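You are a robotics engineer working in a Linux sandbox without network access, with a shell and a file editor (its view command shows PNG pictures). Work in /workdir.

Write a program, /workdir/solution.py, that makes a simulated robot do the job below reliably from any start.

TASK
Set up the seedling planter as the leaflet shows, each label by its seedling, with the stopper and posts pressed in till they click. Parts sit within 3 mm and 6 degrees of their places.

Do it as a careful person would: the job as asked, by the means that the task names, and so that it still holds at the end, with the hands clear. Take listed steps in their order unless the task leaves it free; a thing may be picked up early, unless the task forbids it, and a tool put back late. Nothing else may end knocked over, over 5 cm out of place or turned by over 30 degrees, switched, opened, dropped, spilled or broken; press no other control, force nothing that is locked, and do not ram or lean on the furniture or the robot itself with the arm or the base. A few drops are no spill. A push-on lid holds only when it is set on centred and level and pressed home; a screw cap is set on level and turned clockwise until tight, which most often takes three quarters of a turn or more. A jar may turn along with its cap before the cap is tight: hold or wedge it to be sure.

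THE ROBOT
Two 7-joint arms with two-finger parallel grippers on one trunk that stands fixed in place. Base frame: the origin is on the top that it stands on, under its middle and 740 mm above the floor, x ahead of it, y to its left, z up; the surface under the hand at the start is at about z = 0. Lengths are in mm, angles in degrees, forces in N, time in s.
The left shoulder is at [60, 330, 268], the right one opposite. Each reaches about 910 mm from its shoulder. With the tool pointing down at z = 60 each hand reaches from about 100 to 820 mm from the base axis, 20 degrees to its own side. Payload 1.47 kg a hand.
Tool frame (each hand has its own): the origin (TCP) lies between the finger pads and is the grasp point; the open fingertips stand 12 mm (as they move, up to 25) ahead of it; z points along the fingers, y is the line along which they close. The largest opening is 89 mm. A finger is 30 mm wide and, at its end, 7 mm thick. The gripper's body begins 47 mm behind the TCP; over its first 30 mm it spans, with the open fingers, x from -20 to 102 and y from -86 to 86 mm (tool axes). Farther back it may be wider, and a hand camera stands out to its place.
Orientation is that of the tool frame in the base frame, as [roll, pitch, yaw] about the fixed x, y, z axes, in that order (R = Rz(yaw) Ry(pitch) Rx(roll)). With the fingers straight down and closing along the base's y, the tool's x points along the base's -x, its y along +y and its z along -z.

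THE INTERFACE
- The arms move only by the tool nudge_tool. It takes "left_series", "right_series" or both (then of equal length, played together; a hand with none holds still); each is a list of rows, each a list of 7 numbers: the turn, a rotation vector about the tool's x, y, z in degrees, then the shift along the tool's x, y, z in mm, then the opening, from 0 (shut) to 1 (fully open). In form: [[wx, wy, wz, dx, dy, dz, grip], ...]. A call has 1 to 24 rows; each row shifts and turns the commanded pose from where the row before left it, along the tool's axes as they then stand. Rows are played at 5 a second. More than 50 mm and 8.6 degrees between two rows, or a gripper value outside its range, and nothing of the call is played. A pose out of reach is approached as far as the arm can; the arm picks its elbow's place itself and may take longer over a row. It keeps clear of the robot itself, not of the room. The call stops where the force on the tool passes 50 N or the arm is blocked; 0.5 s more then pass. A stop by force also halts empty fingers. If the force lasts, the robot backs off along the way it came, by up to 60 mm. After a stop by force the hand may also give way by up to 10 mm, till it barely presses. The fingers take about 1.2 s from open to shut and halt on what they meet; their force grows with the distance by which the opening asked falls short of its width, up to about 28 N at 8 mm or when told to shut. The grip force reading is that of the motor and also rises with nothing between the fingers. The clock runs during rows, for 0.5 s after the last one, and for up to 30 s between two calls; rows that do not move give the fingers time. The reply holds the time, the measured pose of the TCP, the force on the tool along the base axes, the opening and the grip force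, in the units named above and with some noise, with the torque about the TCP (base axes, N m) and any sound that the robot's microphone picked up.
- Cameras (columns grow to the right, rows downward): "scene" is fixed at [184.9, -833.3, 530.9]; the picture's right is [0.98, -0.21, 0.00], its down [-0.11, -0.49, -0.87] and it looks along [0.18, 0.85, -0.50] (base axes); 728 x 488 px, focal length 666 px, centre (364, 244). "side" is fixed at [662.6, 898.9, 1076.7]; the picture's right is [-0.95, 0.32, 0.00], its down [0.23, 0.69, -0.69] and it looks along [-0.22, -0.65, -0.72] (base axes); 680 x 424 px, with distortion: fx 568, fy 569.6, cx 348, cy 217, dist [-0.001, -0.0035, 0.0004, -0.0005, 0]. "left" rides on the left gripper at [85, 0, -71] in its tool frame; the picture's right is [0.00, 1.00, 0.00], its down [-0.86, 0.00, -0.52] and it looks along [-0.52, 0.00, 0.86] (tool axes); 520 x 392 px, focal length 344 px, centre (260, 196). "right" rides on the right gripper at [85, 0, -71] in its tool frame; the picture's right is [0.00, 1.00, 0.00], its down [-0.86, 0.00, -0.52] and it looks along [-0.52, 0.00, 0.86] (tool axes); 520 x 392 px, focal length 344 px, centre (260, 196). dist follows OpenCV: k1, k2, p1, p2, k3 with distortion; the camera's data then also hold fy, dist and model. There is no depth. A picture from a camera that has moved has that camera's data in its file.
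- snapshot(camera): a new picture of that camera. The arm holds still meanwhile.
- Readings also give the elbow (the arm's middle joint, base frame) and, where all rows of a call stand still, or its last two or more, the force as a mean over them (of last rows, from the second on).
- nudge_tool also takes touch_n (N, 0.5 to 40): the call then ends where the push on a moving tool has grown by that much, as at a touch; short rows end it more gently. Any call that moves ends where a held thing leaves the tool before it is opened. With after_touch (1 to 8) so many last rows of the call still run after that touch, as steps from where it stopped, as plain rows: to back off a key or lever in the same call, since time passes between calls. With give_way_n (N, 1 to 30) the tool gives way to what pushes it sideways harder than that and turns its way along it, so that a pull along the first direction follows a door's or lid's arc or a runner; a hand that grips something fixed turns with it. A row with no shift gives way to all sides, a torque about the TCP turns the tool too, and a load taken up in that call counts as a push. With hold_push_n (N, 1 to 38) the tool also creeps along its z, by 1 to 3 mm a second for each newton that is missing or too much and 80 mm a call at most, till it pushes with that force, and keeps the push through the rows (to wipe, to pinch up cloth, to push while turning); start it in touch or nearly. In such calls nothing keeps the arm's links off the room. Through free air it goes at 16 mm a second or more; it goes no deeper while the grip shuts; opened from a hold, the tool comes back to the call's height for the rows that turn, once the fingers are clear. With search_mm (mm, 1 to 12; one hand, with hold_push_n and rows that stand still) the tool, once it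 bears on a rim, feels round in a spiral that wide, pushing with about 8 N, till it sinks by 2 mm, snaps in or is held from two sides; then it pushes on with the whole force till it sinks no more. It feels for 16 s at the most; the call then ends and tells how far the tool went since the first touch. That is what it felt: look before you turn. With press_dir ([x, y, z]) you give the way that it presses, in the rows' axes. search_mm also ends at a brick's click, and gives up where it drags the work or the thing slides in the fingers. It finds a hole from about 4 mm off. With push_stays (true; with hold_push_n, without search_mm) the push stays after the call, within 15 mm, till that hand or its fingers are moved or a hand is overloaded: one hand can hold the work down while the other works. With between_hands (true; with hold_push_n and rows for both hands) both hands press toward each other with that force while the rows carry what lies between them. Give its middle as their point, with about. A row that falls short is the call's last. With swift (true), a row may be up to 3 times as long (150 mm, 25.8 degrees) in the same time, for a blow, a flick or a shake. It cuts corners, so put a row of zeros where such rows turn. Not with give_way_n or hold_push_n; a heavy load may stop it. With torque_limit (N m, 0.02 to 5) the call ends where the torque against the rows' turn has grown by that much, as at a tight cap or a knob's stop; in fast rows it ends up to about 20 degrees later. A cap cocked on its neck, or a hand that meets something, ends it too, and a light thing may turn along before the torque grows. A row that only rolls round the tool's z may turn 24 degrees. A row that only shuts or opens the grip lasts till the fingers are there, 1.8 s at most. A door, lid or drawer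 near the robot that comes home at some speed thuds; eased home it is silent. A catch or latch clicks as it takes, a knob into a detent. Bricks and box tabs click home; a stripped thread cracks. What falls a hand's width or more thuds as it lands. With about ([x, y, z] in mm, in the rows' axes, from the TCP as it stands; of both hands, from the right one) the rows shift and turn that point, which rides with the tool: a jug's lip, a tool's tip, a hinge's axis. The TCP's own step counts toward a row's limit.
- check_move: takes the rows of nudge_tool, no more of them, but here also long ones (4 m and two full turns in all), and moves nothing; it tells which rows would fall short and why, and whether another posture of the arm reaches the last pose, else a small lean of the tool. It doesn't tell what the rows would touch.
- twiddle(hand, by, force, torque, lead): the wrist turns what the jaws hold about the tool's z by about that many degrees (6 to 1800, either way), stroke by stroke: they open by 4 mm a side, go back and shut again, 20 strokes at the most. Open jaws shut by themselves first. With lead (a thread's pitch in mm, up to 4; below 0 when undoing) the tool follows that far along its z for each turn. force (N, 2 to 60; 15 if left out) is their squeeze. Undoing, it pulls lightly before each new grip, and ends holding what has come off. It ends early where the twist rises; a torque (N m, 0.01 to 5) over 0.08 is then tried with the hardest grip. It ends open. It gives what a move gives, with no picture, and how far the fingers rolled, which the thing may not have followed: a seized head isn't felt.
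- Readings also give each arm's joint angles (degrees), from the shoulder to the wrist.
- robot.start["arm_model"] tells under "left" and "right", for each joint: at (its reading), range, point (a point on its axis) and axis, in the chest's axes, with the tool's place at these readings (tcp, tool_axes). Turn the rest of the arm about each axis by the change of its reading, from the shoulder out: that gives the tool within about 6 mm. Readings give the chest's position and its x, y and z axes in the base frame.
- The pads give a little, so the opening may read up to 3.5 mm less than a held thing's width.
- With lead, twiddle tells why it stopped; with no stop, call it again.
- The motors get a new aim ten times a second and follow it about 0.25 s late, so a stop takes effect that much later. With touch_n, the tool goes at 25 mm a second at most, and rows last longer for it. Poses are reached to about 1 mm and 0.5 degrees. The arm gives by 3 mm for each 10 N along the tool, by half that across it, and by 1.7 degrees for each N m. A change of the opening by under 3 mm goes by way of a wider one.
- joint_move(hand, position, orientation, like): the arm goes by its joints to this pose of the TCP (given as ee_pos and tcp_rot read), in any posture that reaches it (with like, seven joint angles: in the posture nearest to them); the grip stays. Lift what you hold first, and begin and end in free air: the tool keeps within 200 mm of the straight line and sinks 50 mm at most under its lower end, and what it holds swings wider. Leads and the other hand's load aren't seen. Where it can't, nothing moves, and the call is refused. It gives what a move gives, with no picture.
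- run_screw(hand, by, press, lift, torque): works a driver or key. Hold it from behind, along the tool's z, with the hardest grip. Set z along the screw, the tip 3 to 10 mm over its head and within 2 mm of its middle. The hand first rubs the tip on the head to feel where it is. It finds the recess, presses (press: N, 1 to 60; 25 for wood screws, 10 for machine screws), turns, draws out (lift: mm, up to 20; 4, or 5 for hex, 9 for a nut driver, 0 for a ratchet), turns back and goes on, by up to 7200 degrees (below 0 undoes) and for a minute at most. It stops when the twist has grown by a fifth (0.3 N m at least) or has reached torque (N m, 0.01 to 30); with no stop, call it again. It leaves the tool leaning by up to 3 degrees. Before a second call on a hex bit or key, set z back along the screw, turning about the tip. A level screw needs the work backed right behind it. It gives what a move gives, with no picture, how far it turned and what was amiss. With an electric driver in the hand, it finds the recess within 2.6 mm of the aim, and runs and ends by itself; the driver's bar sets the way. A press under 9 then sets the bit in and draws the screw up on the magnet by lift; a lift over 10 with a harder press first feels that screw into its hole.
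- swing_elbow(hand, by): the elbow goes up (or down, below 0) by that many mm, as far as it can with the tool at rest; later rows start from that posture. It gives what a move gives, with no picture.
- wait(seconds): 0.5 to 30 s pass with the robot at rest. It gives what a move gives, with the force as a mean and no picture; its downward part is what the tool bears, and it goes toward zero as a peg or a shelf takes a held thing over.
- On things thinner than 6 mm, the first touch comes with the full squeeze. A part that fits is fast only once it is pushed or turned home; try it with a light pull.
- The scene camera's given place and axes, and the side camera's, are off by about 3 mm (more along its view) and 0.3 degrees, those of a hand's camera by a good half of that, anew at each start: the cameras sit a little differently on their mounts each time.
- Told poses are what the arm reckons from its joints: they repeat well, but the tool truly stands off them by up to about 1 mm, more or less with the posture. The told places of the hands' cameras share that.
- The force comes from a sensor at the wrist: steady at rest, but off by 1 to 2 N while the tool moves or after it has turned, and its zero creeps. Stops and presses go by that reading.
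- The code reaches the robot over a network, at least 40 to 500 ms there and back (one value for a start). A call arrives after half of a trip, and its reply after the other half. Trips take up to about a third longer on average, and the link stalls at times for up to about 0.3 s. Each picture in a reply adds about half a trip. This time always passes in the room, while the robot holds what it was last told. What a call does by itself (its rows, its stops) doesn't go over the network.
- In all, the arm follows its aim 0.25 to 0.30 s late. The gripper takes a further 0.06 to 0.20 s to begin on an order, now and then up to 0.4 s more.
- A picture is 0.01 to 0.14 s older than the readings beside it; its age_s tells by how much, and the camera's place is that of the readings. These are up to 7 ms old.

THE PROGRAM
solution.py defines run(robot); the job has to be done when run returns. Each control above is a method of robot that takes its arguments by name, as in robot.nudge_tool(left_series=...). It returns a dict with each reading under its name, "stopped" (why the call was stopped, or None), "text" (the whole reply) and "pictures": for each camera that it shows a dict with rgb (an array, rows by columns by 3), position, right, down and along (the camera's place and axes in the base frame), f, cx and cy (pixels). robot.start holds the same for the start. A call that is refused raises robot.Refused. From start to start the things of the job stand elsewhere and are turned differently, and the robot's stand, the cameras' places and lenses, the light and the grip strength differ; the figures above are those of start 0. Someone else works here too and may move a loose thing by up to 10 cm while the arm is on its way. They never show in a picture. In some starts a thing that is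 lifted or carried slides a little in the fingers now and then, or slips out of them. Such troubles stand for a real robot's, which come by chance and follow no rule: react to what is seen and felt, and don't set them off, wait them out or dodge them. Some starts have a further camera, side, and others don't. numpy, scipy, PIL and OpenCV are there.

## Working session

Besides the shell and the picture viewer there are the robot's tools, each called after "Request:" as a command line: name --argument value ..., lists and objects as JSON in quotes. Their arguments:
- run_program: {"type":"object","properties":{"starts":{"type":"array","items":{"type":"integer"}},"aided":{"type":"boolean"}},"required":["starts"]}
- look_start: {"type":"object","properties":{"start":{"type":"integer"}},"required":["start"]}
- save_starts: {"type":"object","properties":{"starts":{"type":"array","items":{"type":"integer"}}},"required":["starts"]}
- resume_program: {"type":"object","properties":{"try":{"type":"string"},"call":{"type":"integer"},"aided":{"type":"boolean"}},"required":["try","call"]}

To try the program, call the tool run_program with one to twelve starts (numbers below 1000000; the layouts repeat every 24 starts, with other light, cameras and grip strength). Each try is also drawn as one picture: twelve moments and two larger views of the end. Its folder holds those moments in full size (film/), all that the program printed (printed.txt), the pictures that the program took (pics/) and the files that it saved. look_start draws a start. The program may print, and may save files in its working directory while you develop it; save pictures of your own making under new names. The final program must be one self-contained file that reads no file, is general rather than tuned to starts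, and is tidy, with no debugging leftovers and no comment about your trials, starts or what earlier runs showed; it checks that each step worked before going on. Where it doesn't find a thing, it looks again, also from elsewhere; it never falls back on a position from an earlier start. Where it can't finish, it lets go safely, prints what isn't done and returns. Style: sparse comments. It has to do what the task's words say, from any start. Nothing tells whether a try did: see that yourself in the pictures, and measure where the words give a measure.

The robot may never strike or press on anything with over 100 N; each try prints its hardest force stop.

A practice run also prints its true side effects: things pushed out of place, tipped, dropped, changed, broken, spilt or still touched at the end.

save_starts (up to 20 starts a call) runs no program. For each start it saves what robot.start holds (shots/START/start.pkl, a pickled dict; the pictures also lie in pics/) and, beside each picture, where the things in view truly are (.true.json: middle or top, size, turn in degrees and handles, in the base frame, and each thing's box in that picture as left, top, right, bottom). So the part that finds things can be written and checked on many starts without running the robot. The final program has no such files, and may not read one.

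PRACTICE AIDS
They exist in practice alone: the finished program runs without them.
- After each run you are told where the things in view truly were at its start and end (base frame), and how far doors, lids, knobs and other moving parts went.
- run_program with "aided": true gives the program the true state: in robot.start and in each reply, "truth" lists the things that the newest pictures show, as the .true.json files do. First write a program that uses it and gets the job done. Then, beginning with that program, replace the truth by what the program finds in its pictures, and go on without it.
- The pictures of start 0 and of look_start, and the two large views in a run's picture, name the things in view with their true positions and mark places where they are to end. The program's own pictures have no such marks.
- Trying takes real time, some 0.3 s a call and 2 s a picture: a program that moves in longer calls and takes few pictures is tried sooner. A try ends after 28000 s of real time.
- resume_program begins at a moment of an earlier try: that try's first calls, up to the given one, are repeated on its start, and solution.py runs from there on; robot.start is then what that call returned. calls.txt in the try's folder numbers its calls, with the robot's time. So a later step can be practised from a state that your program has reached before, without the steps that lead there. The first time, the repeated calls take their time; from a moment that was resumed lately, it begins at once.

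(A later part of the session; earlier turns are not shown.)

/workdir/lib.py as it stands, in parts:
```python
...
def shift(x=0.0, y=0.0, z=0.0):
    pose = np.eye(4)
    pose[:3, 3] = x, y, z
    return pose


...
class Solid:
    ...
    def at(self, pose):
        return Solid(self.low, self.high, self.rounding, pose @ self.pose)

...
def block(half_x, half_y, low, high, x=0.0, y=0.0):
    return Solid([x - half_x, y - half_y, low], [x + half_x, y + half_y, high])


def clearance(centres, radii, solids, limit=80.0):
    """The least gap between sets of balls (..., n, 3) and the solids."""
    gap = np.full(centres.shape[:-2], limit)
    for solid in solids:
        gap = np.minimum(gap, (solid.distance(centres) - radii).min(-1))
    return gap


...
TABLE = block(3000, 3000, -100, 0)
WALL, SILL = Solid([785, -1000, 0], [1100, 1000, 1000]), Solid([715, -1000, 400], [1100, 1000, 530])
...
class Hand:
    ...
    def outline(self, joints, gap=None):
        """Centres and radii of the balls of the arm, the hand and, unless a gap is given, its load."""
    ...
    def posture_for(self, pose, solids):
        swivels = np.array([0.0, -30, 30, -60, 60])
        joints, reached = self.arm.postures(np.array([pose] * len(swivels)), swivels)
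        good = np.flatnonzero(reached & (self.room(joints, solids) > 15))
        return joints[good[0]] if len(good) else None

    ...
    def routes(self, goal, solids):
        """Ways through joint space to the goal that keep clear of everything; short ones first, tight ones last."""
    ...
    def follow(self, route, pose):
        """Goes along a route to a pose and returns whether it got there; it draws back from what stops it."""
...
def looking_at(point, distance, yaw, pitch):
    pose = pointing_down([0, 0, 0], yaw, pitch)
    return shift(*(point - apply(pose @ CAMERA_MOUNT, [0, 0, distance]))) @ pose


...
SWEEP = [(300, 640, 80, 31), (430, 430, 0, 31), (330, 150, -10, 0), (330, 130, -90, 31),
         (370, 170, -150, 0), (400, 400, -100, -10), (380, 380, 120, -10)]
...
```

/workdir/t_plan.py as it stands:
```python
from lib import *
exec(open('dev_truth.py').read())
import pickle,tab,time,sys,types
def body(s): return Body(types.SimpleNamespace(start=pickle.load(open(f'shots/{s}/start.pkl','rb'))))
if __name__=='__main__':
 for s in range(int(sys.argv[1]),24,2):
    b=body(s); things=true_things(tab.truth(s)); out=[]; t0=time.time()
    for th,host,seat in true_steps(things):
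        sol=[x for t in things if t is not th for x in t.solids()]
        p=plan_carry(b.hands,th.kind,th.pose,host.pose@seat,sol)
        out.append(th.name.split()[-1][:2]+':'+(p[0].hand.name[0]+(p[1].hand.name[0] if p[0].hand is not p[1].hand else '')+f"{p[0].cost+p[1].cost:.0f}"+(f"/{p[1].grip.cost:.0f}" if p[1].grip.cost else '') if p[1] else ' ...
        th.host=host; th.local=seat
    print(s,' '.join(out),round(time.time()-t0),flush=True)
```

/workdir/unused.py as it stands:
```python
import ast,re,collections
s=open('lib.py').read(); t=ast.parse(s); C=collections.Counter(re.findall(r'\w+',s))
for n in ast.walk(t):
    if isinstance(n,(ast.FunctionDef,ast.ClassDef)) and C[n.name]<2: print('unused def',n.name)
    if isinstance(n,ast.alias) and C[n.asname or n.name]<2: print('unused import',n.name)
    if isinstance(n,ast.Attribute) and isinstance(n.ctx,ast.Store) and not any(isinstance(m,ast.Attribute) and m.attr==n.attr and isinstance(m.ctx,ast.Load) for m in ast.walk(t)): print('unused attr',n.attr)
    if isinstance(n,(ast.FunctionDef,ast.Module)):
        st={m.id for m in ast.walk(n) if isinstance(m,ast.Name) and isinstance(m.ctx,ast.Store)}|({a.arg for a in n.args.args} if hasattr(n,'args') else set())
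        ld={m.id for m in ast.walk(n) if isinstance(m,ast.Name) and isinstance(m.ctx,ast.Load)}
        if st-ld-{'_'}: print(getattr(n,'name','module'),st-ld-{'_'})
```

```bash
cd /workdir && (./py t_plan.py 0 > o0.txt 2>&1 &  ./py t_plan.py 1 > o1.txt 2>&1; wait); cat o0.txt o1.txt; cat > t_w.py <<'E'
from t_plan import *
b=body(21); O=[TABLE.at(shift(z=190))]
for h in b.hands:
    b.reading[h.other.name+'_joint angles']=h.other.parked
    for lap in range(3):
        out=[]
        b.reading[h.name+'_joint angles']=h.parked
        for x,y,yaw,pitch in SWEEP:
            p=looking_at((x-50*lap,(y+30*lap)*h.side,0),520,(yaw+35*lap)*h.side,pitch); j=h.posture_for(p,O)
            if j is None: out.append(None); continue
            r=next(h.routes(j,O),None); b.reading[h.name+'_joint angles']=j
            out.append((int(clearance(*h.outline(j),[WALL,SILL],300)),len(r) if r else None))
        print(h.name,lap,out)
E
./py t_w.py
```

```text
0 de:l8 st:l21/8 cu:l10 cu:r22/8 cu:r11 se:r12 se:r8 se:r10 la:r11 la:r11 la:r11 po:l8 po:l6 ba:r8 8
2 de:l25 st:lr17 cu:l10 cu:r14 cu:r24/8 se:r10 se:r9 se:l8 la:r13 la:r11 la:r11 po:l7 po:l7 ba:l10 10
4 de:l20/8 st:l16 cu:l12 cu:r10 cu:r33/15 se:l9 se:r9 se:l8 la:r13 la:r12 la:r11 po:l7 po:l6 ba:l10 7
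6 de:l14 st:l11 cu:l21/8 cu:r29/8 cu:l15 se:r13 se:r11 se:l7 la:r12 la:r11 la:r11 po:l9 po:l7 ba:r9 9
8 de:l22 st:l12 cu:r13 cu:r10 cu:r34/15 se:r8 se:r7 se:r18/8 la:r12 la:r12 la:r12 po:l9 po:l7 ba:r44/23 11
10 de:l8 st:l11 cu:r18 cu:r10 cu:r16 se:r10 se:r11 se:r8 la:r12 la:r12 la:r12 po:l10 po:l7 ba:r16 9
12 de:l9 st:l10 cu:l21 cu:l18 cu:l12 se:l8 se:r10 se:l8 la:l16 la:r13 la:r11 po:l7 po:l6 ba:l23/8 13
14 de:l20/8 st:lr12 cu:l11 cu:r11 cu:r25/8 se:r8 se:r8 se:r11 la:r12 la:r12 la:r12 po:l11 po:l6 ba:r47/16 13
16 de:l13 st:l10 cu:l12 cu:l11 cu:r13 se:l9 se:r9 se:r8 la:l15 la:l13 la:r11 po:l8 po:l7 ba:l44/16 10
18 de:l16 st:l25/8 cu:r10 cu:r15 cu:r11 se:r13 se:r10 se:r8 la:r12 la:r12 la:r12 po:l10 po:l6 ba:l7 9
20 de:l13 st:l11 cu:l17 cu:r16 cu:r24/8 se:l9 se:l9 se:l9 la:l18 la:l17 la:r13 po:l7 po:l7 ba:l11 11
22 de:l10 st:l34/15 cu:r10 cu:r15 cu:r22/8 se:r11 se:r8 se:r9 la:r12 la:r12 la:r12 po:l11 po:l6 ba:r13 10
1 de:l19/8 st:l11 cu:l12 cu:r11 cu:r23/8 se:r10 se:r7 se:l9 la:r12 la:r11 la:r11 po:l7 po:l6 ba:r8 7
3 de:l10 st:l10 cu:l15 cu:l22/8 cu:l12 se:l8 se:l10 se:l8 la:l16 la:l14 la:l13 po:l7 po:l8 ba:l39/15 11
5 de:l9 st:l26/8 cu:r10 cu:r32/15 cu:r20/8 se:r8 se:r8 se:r9 la:r12 la:r12 la:r12 po:l10 po:l6 ba:l13 8
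7 de:l9 st:l10 cu:l22/8 cu:r10 cu:r15 se:r18/8 se:r9 se:l8 la:r12 la:r12 la:r13 po:l7 po:l6 ba:r9 8
9 de:l23 st:l32/15 cu:r10 cu:r20/8 cu:r10 se:r7 se:r8 se:r12 la:r12 la:r12 la:r12 po:l11 po:l6 ba:r11 8
11 de:r22/8 st:l34/15 cu:r11 cu:r29/8 cu:r13 se:r14 se:r25/8 se:r9 la:r12 la:r12 la:r12 po:l7 po:l8 ba:l8 13
13 de:l25 st:l13 cu:r13 cu:r24/8 cu:r23/8 se:r33/15 se:r8 se:r13 la:r12 la:r12 la:r12 po:l7 po:l8 ba:r10 12
15 de:l14 st:l11 cu:l13 cu:l18 cu:r25/8 se:l10 se:l8 se:l7 la:r15 la:l12 la:r11 po:l7 po:l6 ba:r15 11
17 de:l9 st:l11 cu:r18 cu:r12 cu:l12 se:l8 se:r13 se:l7 la:r15 la:l12 la:r11 po:l7 po:l6 ba:l23 10
19 de:r27 st:r23 cu:r30/8 cu:r12 cu:r12 se:r15 se:r8 se:r11 la:r12 la:r13 la:r13 po:r11 po:l7 ba:l18 14
21 de:l7 st:l34/15 cu:r12 cu:l19 cu:r23/8 se:r29/8 se:r12 se:r20/8 la:r12 la:r12 la:r11 po:l8 po:l9 ba:r28 15
23 de:l11 st:l29/8 cu:r22/8 cu:l10 cu:r13 se:r11 se:r8 se:r10 la:r15 la:r13 la:r15 po:r21/8 po:l7 ba:r7 12
right 0 [(300, 1), (262, 1), (91, 1), (298, 1), (300, 1), (273, 1), (300, 2)]
right 1 [(300, 1), (300, 1), (163, 1), (300, 1), (300, 1), (174, 1), (300, 2)]
right 2 [(300, 1), (300, 1), (300, 1), (300, 2), (300, 1), (89, 1), None]
left 0 [(300, 1), (262, 1), (91, 1), (298, 1), (300, 1), (273, 1), (300, 2)]
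left 1 [(300, 1), (300, 1), (163, 1), (300, 1), (300, 1), (174, 1), (300, 2)]
left 2 [(300, 1), (300, 1), (300, 1), (300, 2), (300, 1), (89, 1), None]
```

```bash
cd /workdir
rm -rf src_bak10; cp -r src src_bak10; python3 unused.py
```

```text
module {'total'}
likely_poses {'total'}
unused def run
fill {'total'}
ease_in {'self'}
press_home {'self'}
```

Request:
run_program --starts '[141,150,151,152,153,154,155,163,164,165]'

```text
start 141: the program ran to its end; ended at 1074 s after 606 calls; force stops 0; side effects: none; picture: runs/021_start141/film.png
truly, at the start (base frame, mm): planter trough middle [290.0, -67.0, 38.0], turned 96.0 degrees; planter deck middle [438.0, 25.0, 11.0], turned 89.0 degrees; net cup middle [416.0, -230.0, 26.0], turned -67.0 degrees; basil seedling middle [162.0, -260.0, 44.0], turned 42.0 degrees; basil label middle [415.0, -512.0, 26.0], turned -107.0 degrees; net cup middle [61.0, -132.0, 26.0], turned -50.0 degrees; radish seedling middle [232.0, -469.0, 44.0], turned 6.0 degrees; radish label middle [462.0, -359.0, 26.0], turned -107.0 degrees; net cup middle [121.0, -484.0, 26.0], turned 151.0 degrees; squash seedling middle [162.0, -189.0, 44.0], turned -86.0 degrees; squash label middle [438.0, -436.0, 26.0], turned -107.0 degrees; grow light bar middle [174.0, 49.0, 10.0], turned 91.0 degrees; filler stopper middle [175.0, 331.0, 12.0], turned -2.0 degrees; lamp post middle [319.0, 272.0, 95.0], turned -122.0 degrees; lamp post middle [374.0, 238.0, 95.0], turned -122.0 degrees; leaflet middle [635.0, -227.0, 133.0], turned -83.0 degrees
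truly, at the end (base frame, mm): planter trough middle [290.0, -67.0, 38.0], turned 96.0 degrees; planter deck middle [290.0, -66.0, 69.0], turned 96.0 degrees; net cup middle [272.0, -15.0, 54.0], turned -61.0 degrees; basil seedling middle [288.0, -163.0, 76.0], turned 5.0 degrees; basil label middle [338.0, -158.0, 88.0], turned 96.0 degrees; net cup middle [280.0, -89.0, 54.0], turned 46.0 degrees; radish seedling middle [280.0, -89.0, 76.0], turned 116.0 degrees; radish label middle [330.0, -84.0, 88.0], turned 96.0 degrees; net cup middle [287.0, -164.0, 54.0], turned -159.0 degrees; squash seedling middle [272.0, -15.0, 76.0], turned -65.0 degrees; squash label middle [322.0, -9.0, 88.0], turned 96.0 degrees; grow light bar middle [290.0, -66.0, 233.0], turned 96.0 degrees; filler stopper middle [265.0, 46.0, 71.0], turned -86.0 degrees; lamp post middle [306.0, -223.0, 151.0], turned -114.0 degrees; lamp post middle [273.0, 89.0, 151.0], turned -129.0 degrees

start 150: the program ran to its end; ended at 951 s after 584 calls; force stops 0; side effects: none; picture: runs/021_start150/film.png
truly, at the start (base frame, mm): planter trough middle [380.0, 100.0, 38.0], turned -77.0 degrees; planter deck middle [303.0, 373.0, 11.0], turned -1.0 degrees; net cup middle [119.0, 151.0, 26.0], turned -31.0 degrees; basil seedling middle [258.0, -225.0, 44.0], turned 16.0 degrees; basil label middle [471.0, -338.0, 26.0], turned -92.0 degrees; net cup middle [180.0, -271.0, 26.0], turned -25.0 degrees; radish seedling middle [291.0, -284.0, 44.0], turned -21.0 degrees; radish label middle [478.0, -178.0, 26.0], turned -92.0 degrees; net cup middle [74.0, -86.0, 26.0], turned 88.0 degrees; squash seedling middle [240.0, -123.0, 44.0], turned 75.0 degrees;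 squash label middle [475.0, -258.0, 26.0], turned -92.0 degrees; grow light bar middle [223.0, 108.0, 10.0], turned -96.0 degrees; filler stopper middle [310.0, 557.0, 12.0], turned 108.0 degrees; lamp post middle [233.0, 477.0, 95.0], turned -91.0 degrees; lamp post middle [298.0, 476.0, 95.0], turned -91.0 degrees; leaflet middle [674.0, 212.0, 133.0], turned -99.0 degrees
truly, at the end (base frame, mm): planter trough middle [380.0, 100.0, 38.0], turned -77.0 degrees; planter deck middle [381.0, 98.0, 69.0], turned -77.0 degrees; net cup middle [371.0, 196.0, 54.0], turned 42.0 degrees; basil seedling middle [371.0, 196.0, 76.0], turned -46.0 degrees; basil label middle [322.0, 185.0, 88.0], turned -77.0 degrees; net cup middle [405.0, 50.0, 54.0], turned -72.0 degrees; radish seedling middle [388.0, 123.0, 76.0], turned 113.0 degrees; radish label middle [339.0, 112.0, 88.0], turned -77.0 degrees; net cup middle [388.0, 123.0, 54.0], turned 147.0 degrees; squash seedling middle [404.0, 50.0, 76.0], turned 59.0 degrees; squash label middle [355.0, 38.0, 88.0], turned -77.0 degrees; grow light bar middle [380.0, 99.0, 233.0], turned -77.0 degrees; filler stopper middle [418.0, -10.0, 71.0], turned -14.0 degrees; lamp post middle [345.0, 252.0, 151.0], turned -122.0 degrees; lamp post middle [415.0, -53.0, 151.0], turned -122.0 degrees

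start 151: the program ran to its end; ended at 1016 s after 633 calls; force stops 0; side effects: none; picture: runs/021_start151/film.png
truly, at the start (base frame, mm): planter trough middle [409.0, 112.0, 38.0], turned 59.0 degrees; planter deck middle [383.0, 375.0, 11.0], turned 0.0 degrees; net cup middle [70.0, -141.0, 26.0], turned -71.0 degrees; basil seedling middle [229.0, -240.0, 44.0], turned -106.0 degrees; basil label middle [451.0, -290.0, 26.0], turned -96.0 degrees; net cup middle [552.0, -379.0, 26.0], turned 124.0 degrees; radish seedling middle [304.0, -203.0, 44.0], turned 127.0 degrees; radish label middle [467.0, -131.0, 26.0], turned -96.0 degrees; net cup middle [295.0, -367.0, 26.0], turned -35.0 degrees; squash seedling middle [300.0, -111.0, 44.0], turned -61.0 degrees; squash label middle [459.0, -210.0, 26.0], turned -96.0 degrees; grow light bar middle [148.0, 98.0, 10.0], turned -110.0 degrees; filler stopper middle [283.0, 548.0, 12.0], turned -139.0 degrees; lamp post middle [432.0, 489.0, 95.0], turned -101.0 degrees; lamp post middle [496.0, 477.0, 95.0], turned -101.0 degrees; leaflet middle [679.0, 179.0, 133.0], turned -85.0 degrees
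truly, at the end (base frame, mm): planter trough middle [409.0, 112.0, 38.0], turned 59.0 degrees; planter deck middle [410.0, 112.0, 69.0], turned 59.0 degrees; net cup middle [427.0, 164.0, 54.0], turned -164.0 degrees; basil seedling middle [349.0, 36.0, 76.0], turned -60.0 degrees; basil label middle [393.0, 10.0, 88.0], turned 59.0 degrees; net cup middle [350.0, 35.0, 54.0], turned 164.0 degrees; radish seedling middle [388.0, 100.0, 76.0], turned 113.0 degrees; radish label middle [432.0, 74.0, 88.0], turned 59.0 degrees; net cup middle [388.0, 100.0, 54.0], turned -46.0 degrees; squash seedling middle [427.0, 165.0, 76.0], turned 74.0 degrees; squash label middle [470.0, 138.0, 88.0], turned 59.0 degrees; grow light bar middle [409.0, 112.0, 233.0], turned -121.0 degrees; filler stopper middle [458.0, 216.0, 71.0], turned -79.0 degrees; lamp post middle [329.0, -23.0, 151.0], turned -166.0 degrees; lamp post middle [489.0, 247.0, 151.0], turned -106.0 degrees

start 152: the program ran to its end; ended at 875 s after 595 calls; force stops 0; side effects: none; picture: runs/021_start152/film.png
truly, at the start (base frame, mm): planter trough middle [348.0, -3.0, 38.0], turned -104.0 degrees; planter deck middle [344.0, 269.0, 11.0], turned 8.0 degrees; net cup middle [266.0, -442.0, 26.0], turned -25.0 degrees; basil seedling middle [336.0, -275.0, 44.0], turned -83.0 degrees; basil label middle [412.0, -432.0, 26.0], turned -106.0 degrees; net cup middle [562.0, -253.0, 26.0], turned -78.0 degrees; radish seedling middle [433.0, -514.0, 44.0], turned -93.0 degrees; radish label middle [456.0, -278.0, 26.0], turned -106.0 degrees; net cup middle [167.0, -357.0, 26.0], turned 58.0 degrees; squash seedling middle [232.0, -250.0, 44.0], turned 164.0 degrees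; squash label middle [434.0, -355.0, 26.0], turned -106.0 degrees; grow light bar middle [97.0, -11.0, 10.0], turned -85.0 degrees; filler stopper middle [293.0, 475.0, 12.0], turned 44.0 degrees; lamp post middle [315.0, 395.0, 95.0], turned -93.0 degrees; lamp post middle [380.0, 392.0, 95.0], turned -93.0 degrees; label holder middle [434.0, -355.0, 9.0], turned -106.0 degrees
truly, at the end (base frame, mm): planter trough middle [348.0, -3.0, 38.0], turned -104.0 degrees; planter deck middle [349.0, -2.0, 69.0], turned -104.0 degrees; net cup middle [348.0, -56.0, 54.0], turned -38.0 degrees; basil seedling middle [384.0, 90.0, 76.0], turned -67.0 degrees; basil label middle [335.0, 101.0, 88.0], turned -104.0 degrees; net cup middle [384.0, 90.0, 54.0], turned -77.0 degrees; radish seedling middle [366.0, 16.0, 76.0], turned 43.0 degrees; radish label middle [317.0, 29.0, 88.0], turned -104.0 degrees; net cup middle [366.0, 16.0, 54.0], turned 44.0 degrees; squash seedling middle [349.0, -56.0, 76.0], turned -150.0 degrees; squash label middle [299.0, -44.0, 88.0], turned -104.0 degrees; grow light bar middle [348.0, -2.0, 233.0], turned 76.0 degrees; filler stopper middle [333.0, -115.0, 71.0], turned -119.0 degrees; lamp post middle [385.0, 150.0, 151.0], turned -148.0 degrees; lamp post middle [311.0, -155.0, 151.0], turned -148.0 degrees

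start 153: the program ran to its end; ended at 758 s after 557 calls; force stops 0; side effects: none; picture: runs/021_start153/film.png
truly, at the start (base frame, mm): planter trough middle [417.0, -90.0, 38.0], turned -95.0 degrees; planter deck middle [380.0, 173.0, 11.0], turned 0.0 degrees; net cup middle [400.0, -617.0, 26.0], turned 36.0 degrees; basil seedling middle [492.0, -332.0, 44.0], turned 1.0 degrees; basil label middle [438.0, -500.0, 26.0], turned -90.0 degrees; net cup middle [181.0, -464.0, 26.0], turned -57.0 degrees; radish seedling middle [379.0, -382.0, 44.0], turned 95.0 degrees; radish label middle [438.0, -340.0, 26.0], turned -90.0 degrees; net cup middle [584.0, -422.0, 26.0], turned 44.0 degrees; squash seedling middle [271.0, -323.0, 44.0], turned 141.0 degrees; squash label middle [438.0, -420.0, 26.0], turned -90.0 degrees; grow light bar middle [189.0, -145.0, 10.0], turned 86.0 degrees; filler stopper middle [191.0, 295.0, 12.0], turned -14.0 degrees; lamp post middle [355.0, 304.0, 95.0], turned -100.0 degrees; lamp post middle [419.0, 293.0, 95.0], turned -100.0 degrees; label holder middle [438.0, -420.0, 9.0], turned -90.0 degrees
truly, at the end (base frame, mm): planter trough middle [417.0, -90.0, 38.0], turned -95.0 degrees; planter deck middle [417.0, -89.0, 69.0], turned -95.0 degrees; net cup middle [438.0, 6.0, 54.0], turned 105.0 degrees; basil seedling middle [439.0, 6.0, 76.0], turned 85.0 degrees; basil label middle [388.0, 11.0, 88.0], turned -95.0 degrees; net cup middle [432.0, -69.0, 54.0], turned -33.0 degrees; radish seedling middle [431.0, -69.0, 76.0], turned -180.0 degrees; radish label middle [381.0, -64.0, 88.0], turned -95.0 degrees; net cup middle [425.0, -143.0, 54.0], turned 69.0 degrees; squash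 seedling middle [424.0, -144.0, 76.0], turned -150.0 degrees; squash label middle [375.0, -139.0, 88.0], turned -95.0 degrees; grow light bar middle [417.0, -91.0, 233.0], turned 85.0 degrees; filler stopper middle [419.0, -204.0, 71.0], turned 102.0 degrees; lamp post middle [430.0, 66.0, 151.0], turned -155.0 degrees; lamp post middle [403.0, -247.0, 151.0], turned -155.0 degrees

start 154: the program ran to its end; ended at 1081 s after 597 calls; force stops 0; side effects: none; picture: runs/021_start154/film.png
truly, at the start (base frame, mm): planter trough middle [329.0, 104.0, 38.0], turned 91.0 degrees; planter deck middle [486.0, 59.0, 11.0], turned 94.0 degrees; net cup middle [114.0, 0.0, 26.0], turned 160.0 degrees; basil seedling middle [276.0, -237.0, 44.0], turned 88.0 degrees; basil label middle [438.0, -300.0, 26.0], turned -90.0 degrees; net cup middle [586.0, -144.0, 26.0], turned -40.0 degrees; radish seedling middle [274.0, -378.0, 44.0], turned -97.0 degrees; radish label middle [438.0, -140.0, 26.0], turned -90.0 degrees; net cup middle [206.0, -170.0, 26.0], turned 90.0 degrees; squash seedling middle [355.0, -183.0, 44.0], turned 39.0 degrees; squash label middle [438.0, -220.0, 26.0], turned -90.0 degrees; grow light bar middle [210.0, 70.0, 10.0], turned -87.0 degrees; filler stopper middle [300.0, 535.0, 12.0], turned -4.0 degrees; lamp post middle [202.0, 455.0, 95.0], turned -101.0 degrees; lamp post middle [265.0, 443.0, 95.0], turned -101.0 degrees; leaflet middle [695.0, 144.0, 133.0], turned -91.0 degrees
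truly, at the end (base frame, mm): planter trough middle [329.0, 104.0, 38.0], turned 91.0 degrees; planter deck middle [329.0, 104.0, 69.0], turned 91.0 degrees; net cup middle [316.0, 156.0, 54.0], turned 161.0 degrees; basil seedling middle [320.0, 7.0, 76.0], turned 59.0 degrees; basil label middle [369.0, 8.0, 88.0], turned 92.0 degrees; net cup middle [318.0, 82.0, 54.0], turned -40.0 degrees; radish seedling middle [318.0, 82.0, 76.0], turned -19.0 degrees; radish label middle [368.0, 83.0, 88.0], turned 92.0 degrees; net cup middle [320.0, 7.0, 54.0], turned -30.0 degrees; squash seedling middle [315.0, 156.0, 76.0], turned 101.0 degrees; squash label middle [366.0, 158.0, 88.0], turned 91.0 degrees; grow light bar middle [329.0, 103.0, 233.0], turned 91.0 degrees; filler stopper middle [315.0, 217.0, 71.0], turned -123.0 degrees; lamp post middle [333.0, -53.0, 151.0], turned -163.0 degrees; lamp post middle [325.0, 261.0, 151.0], turned -104.0 degrees

start 155: the program ran to its end; ended at 915 s after 560 calls; force stops 0; side effects: none; picture: runs/021_start155/film.png
truly, at the start (base frame, mm): planter trough middle [405.0, -2.0, 38.0], turned 94.0 degrees; planter deck middle [339.0, 244.0, 11.0], turned -1.0 degrees; net cup middle [616.0, -304.0, 26.0], turned 0.0 degrees; basil seedling middle [251.0, -282.0, 44.0], turned -78.0 degrees; basil label middle [410.0, -440.0, 26.0], turned -86.0 degrees; net cup middle [177.0, -381.0, 26.0], turned 32.0 degrees; radish seedling middle [156.0, -251.0, 44.0], turned -25.0 degrees; radish label middle [400.0, -280.0, 26.0], turned -86.0 degrees; net cup middle [211.0, -515.0, 26.0], turned -44.0 degrees; squash seedling middle [320.0, -245.0, 44.0], turned 123.0 degrees; squash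 label middle [405.0, -360.0, 26.0], turned -86.0 degrees; grow light bar middle [183.0, -33.0, 10.0], turned -104.0 degrees; filler stopper middle [177.0, 330.0, 12.0], turned -90.0 degrees; lamp post middle [380.0, 418.0, 95.0], turned -94.0 degrees; lamp post middle [445.0, 413.0, 95.0], turned -94.0 degrees; label holder middle [405.0, -360.0, 9.0], turned -86.0 degrees
truly, at the end (base frame, mm): planter trough middle [404.0, -3.0, 38.0], turned 95.0 degrees; planter deck middle [403.0, -2.0, 69.0], turned 95.0 degrees; net cup middle [393.0, -25.0, 54.0], turned 64.0 degrees; basil seedling middle [399.0, -100.0, 76.0], turned -73.0 degrees; basil label middle [449.0, -95.0, 88.0], turned 95.0 degrees; net cup middle [387.0, 50.0, 54.0], turned 53.0 degrees; radish seedling middle [393.0, -25.0, 76.0], turned 26.0 degrees; radish label middle [443.0, -20.0, 88.0], turned 95.0 degrees; net cup middle [399.0, -99.0, 54.0], turned 50.0 degrees; squash seedling middle [387.0, 50.0, 76.0], turned 173.0 degrees; squash label middle [437.0, 55.0, 88.0], turned 95.0 degrees; grow light bar middle [404.0, -3.0, 233.0], turned -85.0 degrees; filler stopper middle [382.0, 111.0, 71.0], turned -175.0 degrees; lamp post middle [417.0, -159.0, 151.0], turned -160.0 degrees; lamp post middle [391.0, 154.0, 151.0], turned -130.0 degrees

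start 163: the program ran to its end; ended at 893 s after 612 calls; force stops 0; side effects: none; picture: runs/021_start163/film.png
truly, at the start (base frame, mm): planter trough middle [311.0, -156.0, 38.0], turned -84.0 degrees; planter deck middle [258.0, 135.0, 11.0], turned 179.0 degrees; net cup middle [102.0, -453.0, 26.0], turned 48.0 degrees; basil seedling middle [200.0, -463.0, 44.0], turned 10.0 degrees; basil label middle [444.0, -536.0, 26.0], turned -92.0 degrees; net cup middle [96.0, -592.0, 26.0], turned 32.0 degrees; radish seedling middle [254.0, -563.0, 44.0], turned -159.0 degrees; radish label middle [449.0, -376.0, 26.0], turned -92.0 degrees; net cup middle [357.0, -557.0, 26.0], turned -60.0 degrees; squash seedling middle [323.0, -375.0, 44.0], turned -108.0 degrees; squash label middle [447.0, -456.0, 26.0], turned -92.0 degrees; grow light bar middle [165.0, -155.0, 10.0], turned -83.0 degrees; filler stopper middle [256.0, 318.0, 12.0], turned -54.0 degrees; lamp post middle [267.0, 233.0, 95.0], turned -90.0 degrees; lamp post middle [332.0, 233.0, 95.0], turned -90.0 degrees; leaflet middle [593.0, -91.0, 133.0], turned -100.0 degrees
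truly, at the end (base frame, mm): planter trough middle [311.0, -157.0, 38.0], turned -84.0 degrees; planter deck middle [312.0, -156.0, 69.0], turned -85.0 degrees; net cup middle [329.0, -207.0, 54.0], turned 112.0 degrees; basil seedling middle [315.0, -57.0, 76.0], turned 76.0 degrees; basil label middle [265.0, -63.0, 88.0], turned -85.0 degrees; net cup middle [322.0, -133.0, 54.0], turned 140.0 degrees; radish seedling middle [322.0, -132.0, 76.0], turned -4.0 degrees; radish label middle [272.0, -137.0, 88.0], turned -85.0 degrees; net cup middle [315.0, -58.0, 54.0], turned -56.0 degrees; squash seedling middle [329.0, -207.0, 76.0], turned 67.0 degrees; squash label middle [279.0, -212.0, 88.0], turned -85.0 degrees; grow light bar middle [311.0, -157.0, 233.0], turned 96.0 degrees; filler stopper middle [334.0, -268.0, 71.0], turned -5.0 degrees; lamp post middle [296.0, -1.0, 151.0], turned -114.0 degrees; lamp post middle [326.0, -313.0, 151.0], turned -91.0 degrees

start 164: the program ran to its end; ended at 861 s after 557 calls; force stops 0; side effects: none; picture: runs/021_start164/film.png
truly, at the start (base frame, mm): planter trough middle [292.0, 279.0, 38.0], turned -85.0 degrees; planter deck middle [465.0, 428.0, 11.0], turned 86.0 degrees; net cup middle [141.0, 126.0, 26.0], turned -93.0 degrees; basil seedling middle [345.0, -85.0, 44.0], turned -101.0 degrees; basil label middle [429.0, -55.0, 26.0], turned -110.0 degrees; net cup middle [334.0, -275.0, 26.0], turned 40.0 degrees; radish seedling middle [256.0, -91.0, 44.0], turned 147.0 degrees; radish label middle [484.0, 95.0, 26.0], turned -110.0 degrees; net cup middle [169.0, -184.0, 26.0], turned 80.0 degrees; squash seedling middle [355.0, 37.0, 44.0], turned 67.0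 degrees; squash label middle [457.0, 20.0, 26.0], turned -110.0 degrees; grow light bar middle [66.0, 574.0, 10.0], turned 59.0 degrees; filler stopper middle [242.0, 713.0, 12.0], turned 103.0 degrees; lamp post middle [299.0, 639.0, 95.0], turned -88.0 degrees; lamp post middle [364.0, 641.0, 95.0], turned -88.0 degrees; label holder middle [457.0, 20.0, 9.0], turned -110.0 degrees
truly, at the end (base frame, mm): planter trough middle [291.0, 279.0, 38.0], turned -84.0 degrees; planter deck middle [292.0, 279.0, 69.0], turned -85.0 degrees; net cup middle [295.0, 377.0, 54.0], turned 92.0 degrees; basil seedling middle [296.0, 376.0, 76.0], turned -95.0 degrees; basil label middle [245.0, 372.0, 88.0], turned -85.0 degrees; net cup middle [302.0, 302.0, 54.0], turned 150.0 degrees; radish seedling middle [302.0, 302.0, 76.0], turned 152.0 degrees; radish label middle [252.0, 297.0, 88.0], turned -85.0 degrees; net cup middle [310.0, 227.0, 54.0], turned -36.0 degrees; squash seedling middle [310.0, 227.0, 76.0], turned 73.0 degrees; squash label middle [259.0, 223.0, 88.0], turned -84.0 degrees; grow light bar middle [291.0, 278.0, 233.0], turned -85.0 degrees; filler stopper middle [315.0, 166.0, 71.0], turned -72.0 degrees; lamp post middle [276.0, 435.0, 151.0], turned -129.0 degrees; lamp post middle [307.0, 122.0, 151.0], turned -144.0 degrees

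start 165: the program ran to its end; ended at 1086 s after 585 calls; force stops 0; side effects: none; picture: runs/021_start165/film.png
truly, at the start (base frame, mm): planter trough middle [290.0, -67.0, 38.0], turned 96.0 degrees; planter deck middle [438.0, 25.0, 11.0], turned 89.0 degrees; net cup middle [416.0, -230.0, 26.0], turned -67.0 degrees; basil seedling middle [162.0, -260.0, 44.0], turned 42.0 degrees; basil label middle [415.0, -512.0, 26.0], turned -107.0 degrees; net cup middle [61.0, -132.0, 26.0], turned -50.0 degrees; radish seedling middle [232.0, -469.0, 44.0], turned 6.0 degrees; radish label middle [462.0, -359.0, 26.0], turned -107.0 degrees; net cup middle [121.0, -484.0, 26.0], turned 151.0 degrees; squash seedling middle [162.0, -189.0, 44.0], turned -86.0 degrees; squash label middle [438.0, -436.0, 26.0], turned -107.0 degrees; grow light bar middle [174.0, 49.0, 10.0], turned 91.0 degrees; filler stopper middle [175.0, 331.0, 12.0], turned -2.0 degrees; lamp post middle [319.0, 272.0, 95.0], turned -122.0 degrees; lamp post middle [374.0, 238.0, 95.0], turned -122.0 degrees; leaflet middle [635.0, -227.0, 133.0], turned -83.0 degrees
truly, at the end (base frame, mm): planter trough middle [288.0, -66.0, 38.0], turned 96.0 degrees; planter deck middle [289.0, -65.0, 69.0], turned 96.0 degrees; net cup middle [271.0, -13.0, 54.0], turned -62.0 degrees; basil seedling middle [287.0, -162.0, 76.0], turned 32.0 degrees; basil label middle [336.0, -158.0, 88.0], turned 96.0 degrees; net cup middle [286.0, -162.0, 54.0], turned 165.0 degrees; radish seedling middle [279.0, -88.0, 76.0], turned 87.0 degrees; radish label middle [329.0, -83.0, 88.0], turned 95.0 degrees; net cup middle [279.0, -88.0, 54.0], turned -82.0 degrees; squash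 seedling middle [271.0, -13.0, 76.0], turned -65.0 degrees; squash label middle [321.0, -9.0, 88.0], turned 95.0 degrees; grow light bar middle [289.0, -66.0, 233.0], turned 96.0 degrees; filler stopper middle [266.0, 47.0, 71.0], turned -86.0 degrees; lamp post middle [303.0, -223.0, 151.0], turned -129.0 degrees; lamp post middle [273.0, 90.0, 151.0], turned -114.0 degrees
```

```bash
cd /workdir; for d in runs/021_*; do echo "$d snaps=$(grep -c 'heard: snap' $d/printed.txt) thuds=$(grep -c 'thud' $d/printed.txt) lean=$(grep -c 'leant\|blocked' $d/printed.txt) $(grep -a 'set up\|Not done' $d/printed.txt)"; grep -a "^Setting\|^Stopping" $d/printed.txt | cut -c1-140; done
```

```text
runs/021_start141 snaps=3 thuds=0 lean=0 The planter is set up.
Setting the net cup: the net cup is not where it was.
runs/021_start150 snaps=3 thuds=0 lean=0 The planter is set up.
runs/021_start151 snaps=3 thuds=0 lean=0 The planter is set up.
Setting the net cup: the net cup slipped out.
runs/021_start152 snaps=3 thuds=0 lean=0 The planter is set up.
Setting the light bar: the right arm finds no way to [100. -40. 171.].
runs/021_start153 snaps=3 thuds=0 lean=0 The planter is set up.
runs/021_start154 snaps=3 thuds=0 lean=0 The planter is set up.
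Setting the light bar: the light bar is not where it was.
runs/021_start155 snaps=3 thuds=0 lean=0 The planter is set up.
runs/021_start163 snaps=3 thuds=0 lean=0 The planter is set up.
Setting the net cup: the net cup is not where it was.
runs/021_start164 snaps=3 thuds=0 lean=0 The planter is set up.
runs/021_start165 snaps=3 thuds=0 lean=0 The planter is set up.
Setting the basil seedling: the right arm finds no way to [ 165. -261.  196.].
Setting the light bar: it does not go in.
```

View /workdir/runs/021_start141/film.png

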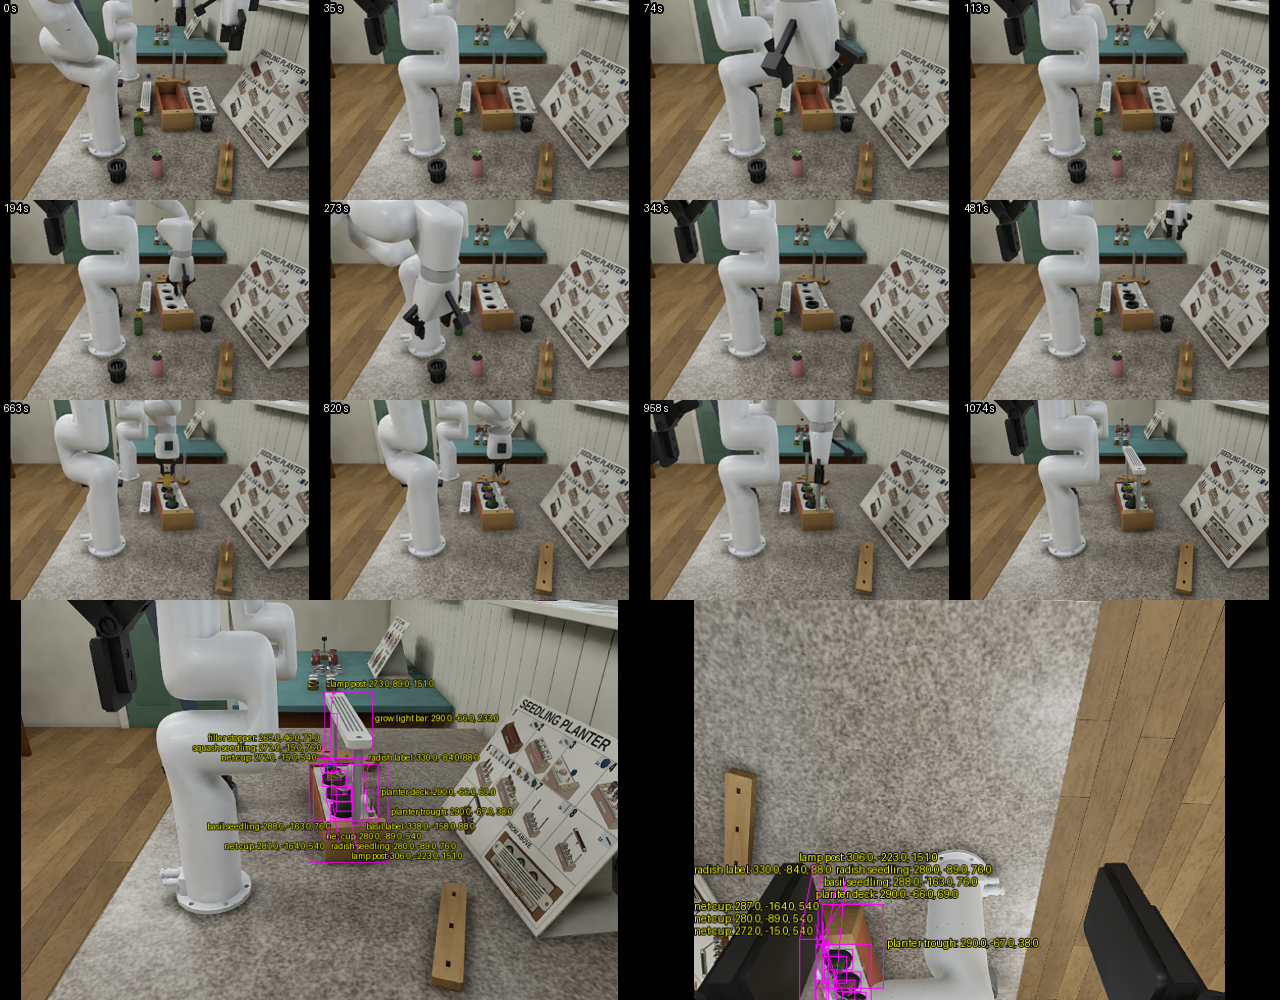

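```bash
cd /workdir && grep -a -B12 -A6 "finds no way" runs/021_start152/printed.txt | cut -c1-300; echo ------; grep -a -B8 -A4 "finds no way" runs/021_start165/printed.txt | cut -c1-300; echo -----; grep -a -B22 -A2 "does not go in" runs/021_start165/printed.txt | cut -c1-220
```

```text
  # 758.0 joint r [235.9  -2.5 330.5]  -> [236.3, -3.0, 330.4] [179.8, 0.1, 179.8] F[-1.8, 0.0, 0.1] T[0.03, -0.28, -0.05] o14.7/0.2 [  64.  -21.   -2.  121.   -1.   80. -118.] 
  # 759.1 wait r []  -> [236.4, -2.9, 330.4] [179.8, 0.1, 179.8] F[-1.8, -0.1, 0.1] T[0.05, -0.28, -0.05] o14.7/0.1  
PIC 75 right call 517
FIT 147 measure TROUGH [74, 75] 2 [ 0.4 -0.3 -0.3] [0.  0.  0.1] 0.86 89
  # 761.0 nudge r 1x[0. 0. 0. 0. 0. 0.] g62  -> [236.4, -3.0, 330.3] [179.8, 0.1, 179.8] F[-1.8, -0.1, 0.1] T[0.05, -0.28, -0.06] o62.3/0.1  
  # REFUSED joint_move right [100.1 -40.4 170.8] [ 50. -66.  35. 176.  61.  50. -57.] it found no way there; nothing moved
  # 762.5 joint r [236.9  67.3 330.6]  -> [237.0, 67.2, 330.2] [179.9, 0.1, 179.8] F[-1.9, 0.0, 0.0] T[0.05, -0.29, -0.04] o62.3/0.0 [  65.   -9.    1.  110.    0.   79. -114.] 
  # 764.2 joint r [ 76.3  83.6 277.7]  -> [76.6, 83.0, 277.2] [172.3, -22.0, 148.7] F[-1.5, 0.5, -0.6] T[-0.02, -0.19, -0.08] o62.3/0.1 [ 54. -26.  22. 137.  34.  57. -88.] 
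  # 765.7 joint r [100.1  29.6 170.8]  -> [100.7, 28.5, 170.1] [-179.6, -30.3, 95.2] F[-0.6, 0.3, -0.6] T[0.01, -0.11, -0.07] o62.3/0.0 [ 44. -42.  42. 164.  67.  35. -62.] 
  # REFUSED joint_move right [100.1 -40.4 170.8] [ 50. -66.  35. 176.  61.  50. -57.] it found no way there; nothing moved
  # 768.0 joint r [170.9 -41.4 170. ]  -> [170.9, -41.6, 169.6] [-179.8, -30.2, 95.1] F[-0.8, 0.5, -0.7] T[-0.02, -0.12, -0.08] o62.3/0.1 [ 39. -51.  25. 172.  57.  44. -74.] 
  # REFUSED joint_move right [100.1 -40.4 170.8] [ 50. -66.  35. 176.  61.  50. -57.] it found no way there; nothing moved
Setting the light bar: the right arm finds no way to [100. -40. 171.].
PLAN 148 BAR left c33 g9 w44 r39 t18 left c12 g9 w44 r52 t15
  # 774.2 joint r [ 428.2 -311.6  326. ]  -> [427.8, -312.3, 326.4] [-166.1, -17.3, 13.6] F[0.0, 0.3, -0.6] T[-0.01, -0.04, 0.0] o62.3/0.0 [-26. -32.  14. 134.  29.  72. -38.] 
  # 776.3 joint r [  70. -720.  440.]  -> [68.5, -719.8, 440.4] [-179.8, 0.0, -88.2] F[-0.1, 0.0, -0.3] T[-0.01, -0.01, -0.01] o62.3/0.0 [-85. -13.  -3.  96.  -1.  98.   0.] 
  # 778.7 joint l [477.9 517.8 391.4]  -> [478.7, 516.4, 391.4] [-179.8, -0.2, 43.7] F[0.3, -0.3, -0.2] T[0.04, 0.06, 0.0] o27.6/0.0 [-27.  -3.   3.  93.  -0.  89.  20.] 
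  # 781.5 joint l [459.3  -2.8 330.4]  -> [460.0, -1.8, 330.2] [-180.0, -0.2, 0.0] F[-0.3, 0.0, -0.5] T[0.0, -0.05, -0.01] o27.6/0.0 [36.  8.  4. 90. -1. 81. 40.] 
  # 782.6 wait l []  -> [460.1, -1.4, 330.3] [-180.0, -0.2, 0.0] F[-0.1, 0.0, -0.3] T[0.01, -0.01, -0.01] o27.6/0.0  
------
  # REFUSED joint_move right [ 165.2 -260.7  196.1] [-29. -80.  35. 162.  29. 109. -20.] it found no way there; nothing moved
  # 492.2 joint r [ 240.2 -115.   235.5]  -> [239.8, -114.6, 235.8] [178.7, 6.6, 6.6] F[0.1, -0.2, -0.2] T[0.02, 0.01, 0.0] o50.6/0.1 [ 14. -38.  28. 144.  19.  78.  24.] 
  # 494.3 joint r [ 165.2 -191.   196.2]  -> [165.1, -191.0, 196.0] [179.8, 14.9, 0.3] F[0.0, 0.0, -0.3] T[0.0, 0.0, 0.0] o50.6/0.1 [-28. -84.  45. 156.  42. 115. -13.] 
  # REFUSED joint_move right [ 165.2 -260.7  196.1] [-29. -80.  35. 162.  29. 109. -20.] it found no way there; nothing moved
  # 497.0 joint r [ 253.1 -181.9  365.1]  -> [253.5, -182.1, 365.5] [-174.6, 4.2, 24.6] F[-0.2, 0.3, -0.2] T[-0.04, -0.04, 0.0] o50.6/0.0 [ -9. -48.  22. 128.  21. 103. -15.] 
  # 498.9 joint r [ 466.9 -249.6  411.3]  -> [467.5, -249.9, 411.1] [179.4, -1.7, 28.0] F[0.1, 0.1, 0.1] T[0.0, 0.0, 0.0] o50.6/0.1 [ 10. -12.   1. 100.   0.  90. -17.] 
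  # 501.0 joint r [ 272.  -232.3  351.2]  -> [271.9, -231.6, 350.8] [-176.3, 4.9, 22.9] F[0.0, 0.0, -0.1] T[0.0, 0.0, 0.0] o50.6/0.0 [ -9. -46.  18. 131.  15. 100. -18.] 
  # REFUSED joint_move right [ 165.2 -260.7  196.1] [-29. -80.  35. 162.  29. 109. -20.] it found no way there; nothing moved
Setting the basil seedling: the right arm finds no way to [ 165. -261.  196.].
PLAN 59 SEEDLING right c51 g1 w32 r17 t15 right c9 g1 w32 r41 t15
  # 505.1 nudge r 1x[0. 0. 0. 0. 0. 0.] g50  -> [271.9, -231.6, 350.7] [-176.3, 5.0, 23.0] F[0.1, -0.1, -0.2] T[0.02, 0.01, -0.01] o50.6/0.1  
  # 507.2 joint r [ 164.4 -259.1  196.1]  -> [164.4, -259.0, 196.1] [-180.0, 15.2, 45.3] F[0.1, -0.1, -0.1] T[0.01, 0.02, -0.01] o50.6/0.0 [ -8. -76.  34. 163.  22. 101. -45.] 
  # 508.7 wait r []  -> [164.4, -259.0, 196.0] [-180.0, 15.2, 45.3] F[0.1, -0.1, 0.0] T[0.02, 0.01, -0.01] o50.6/0.0  
-----
  # 998.3 joint r [209.2  57.  411.3]  -> [209.3, 56.8, 410.8] [179.3, -1.9, 88.0] F[0.1, 0.0, -1.8] T[-0.01, 0.02, -0.01] o45.4/27.2 [ 68. -12.   0. 100.   0.  90. -19.] 
  # 1000.3 joint r [273.5 -67.6 316.3]  -> [273.5, -68.4, 316.0] [169.8, -0.4, 95.5] F[0.0, 0.0, -1.7] T[-0.01, 0.02, -0.01] o45.4/27.1 [ 55. -34.   1. 135.  -7.  72. -38.] 
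  # 1001.8 wait r []  -> [273.7, -67.2, 315.9] [169.9, 0.0, 95.5] F[0.1, -0.2, -1.8] T[0.03, 0.02, 0.0] o45.4/27.2  
PIC 76 right call 534
FIT 147 fitted BAR [76] 0.6 [-0.  -1.5 -0.1] [0.1 0.  0. ] 0.98 47
FIT 148 fitted BAR [76] 2 [-0.1 -1.6 -0.3] [ 0.7 -0.   0. ] 0.96 46
FIT 149 measure TROUGH [76] 2 [ 2.9  0.3 -0. ] [-0.   0.   0.1] 1.0 7
LOWER BAR right [0 0] [289.1 -66.5 223.1] tool [286.  -66.4 254.5]
  # 1004.0 nudge r 2x[-0.  -0.3  0.   0.6  7.7 28.4] g0  -> [286.1, -65.8, 289.8] [169.9, 0.0, 95.5] F[0.0, -0.1, -1.7] T[0.01, 0.0, 0.0] o45.4/27.3  
  # 1005.2 nudge r 1x[-0.  -0.  -0.  -0.  -2.1 11.8] g0  -> [286.0, -66.7, 277.6] [169.9, 0.0, 95.5] F[0.2, -0.1, -1.5] T[0.02, 0.05, 0.0] o45.4/26.9  
  # 1006.8 wait r []  -> [285.9, -66.6, 277.8] [169.9, 0.0, 95.5] F[0.1, -0.1, -1.7] T[0.01, 0.03, 0.0] o45.4/27.7  
  # 1009.3 nudge r 12x[-0.  -0.  -0.  -0.1 -5.1 28.5] g0 {'touch_n': 4} -> [286.8, -66.0, 265.2] [169.9, 0.0, 95.5] F[-0.1, -0.1, -1.6] T[0.0, 0.0, 0.01] o45.4/27.2  ["stopped in row 8 (right hand): the force on the tool
  # 1010.8 wait r []  -> [286.7, -66.1, 264.9] [169.9, -0.1, 95.5] F[-0.4, -0.4, -0.9] T[0.04, -0.01, 0.01] o45.4/27.3  
PIC 77 right call 540
FIT 150 fitted BAR [77] 0.6 [-0.  -1.5 -0.1] [ 0.1 -0.   0. ] 0.96 46
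FIT 151 fitted BAR [77] 2 [-0.1 -1.6 -0.3] [ 0.7 -0.1  0. ] 0.96 46
  # 1014.2 nudge r 8x[ -0.   -0.    0.    0.    2.6 -14.4] g0 {'touch_n': 5} -> [286.1, -66.3, 279.9] [169.9, -0.1, 95.5] F[0.2, 0.0, -1.7] T[-0.01, 0.03, -0.01] o45.4/27.4  
  # 1015.7 wait r []  -> [286.1, -66.4, 279.7] [169.9, 0.0, 95.5] F[0.2, -0.1, -1.9] T[0.01, 0.03, 0.0] o45.4/27.6  
PIC 78 right call 543
FIT 152 fitted BAR [78] 0.6 [-0.  -1.5 -0.1] [ 0.1 -0.   0. ] 0.96 46
FIT 153 fitted BAR [78] 2 [-0.1 -1.6 -0.3] [ 0.6 -0.1  0. ] 0.96 46
  # 1018.3 nudge r 4x[ -0.   -0.    0.    0.    7.  -39.4] g0  -> [286.3, -65.8, 318.9] [169.9, 0.0, 95.5] F[0.0, 0.2, -1.8] T[-0.02, 0.01, -0.01] o45.4/27.9  
Setting the light bar: it does not go in.
  # 1021.5 joint r [177.9 -66.7 330.5]  -> [178.0, -66.6, 330.7] [-180.0, 0.1, -179.9] F[0.5, 0.1, -1.8] T[-0.02, 0.07, -0.02] o45.4/27.5 [  66.  -37.    0.  133.    0.   84. -114.] 
  # 1023.1 wait r []  -> [178.0, -66.6, 330.6] [-180.0, 0.1, 180.0] F[0.5, 0.1, -2.0] T[-0.02, 0.08, -0.01] o45.4/27.5  
```

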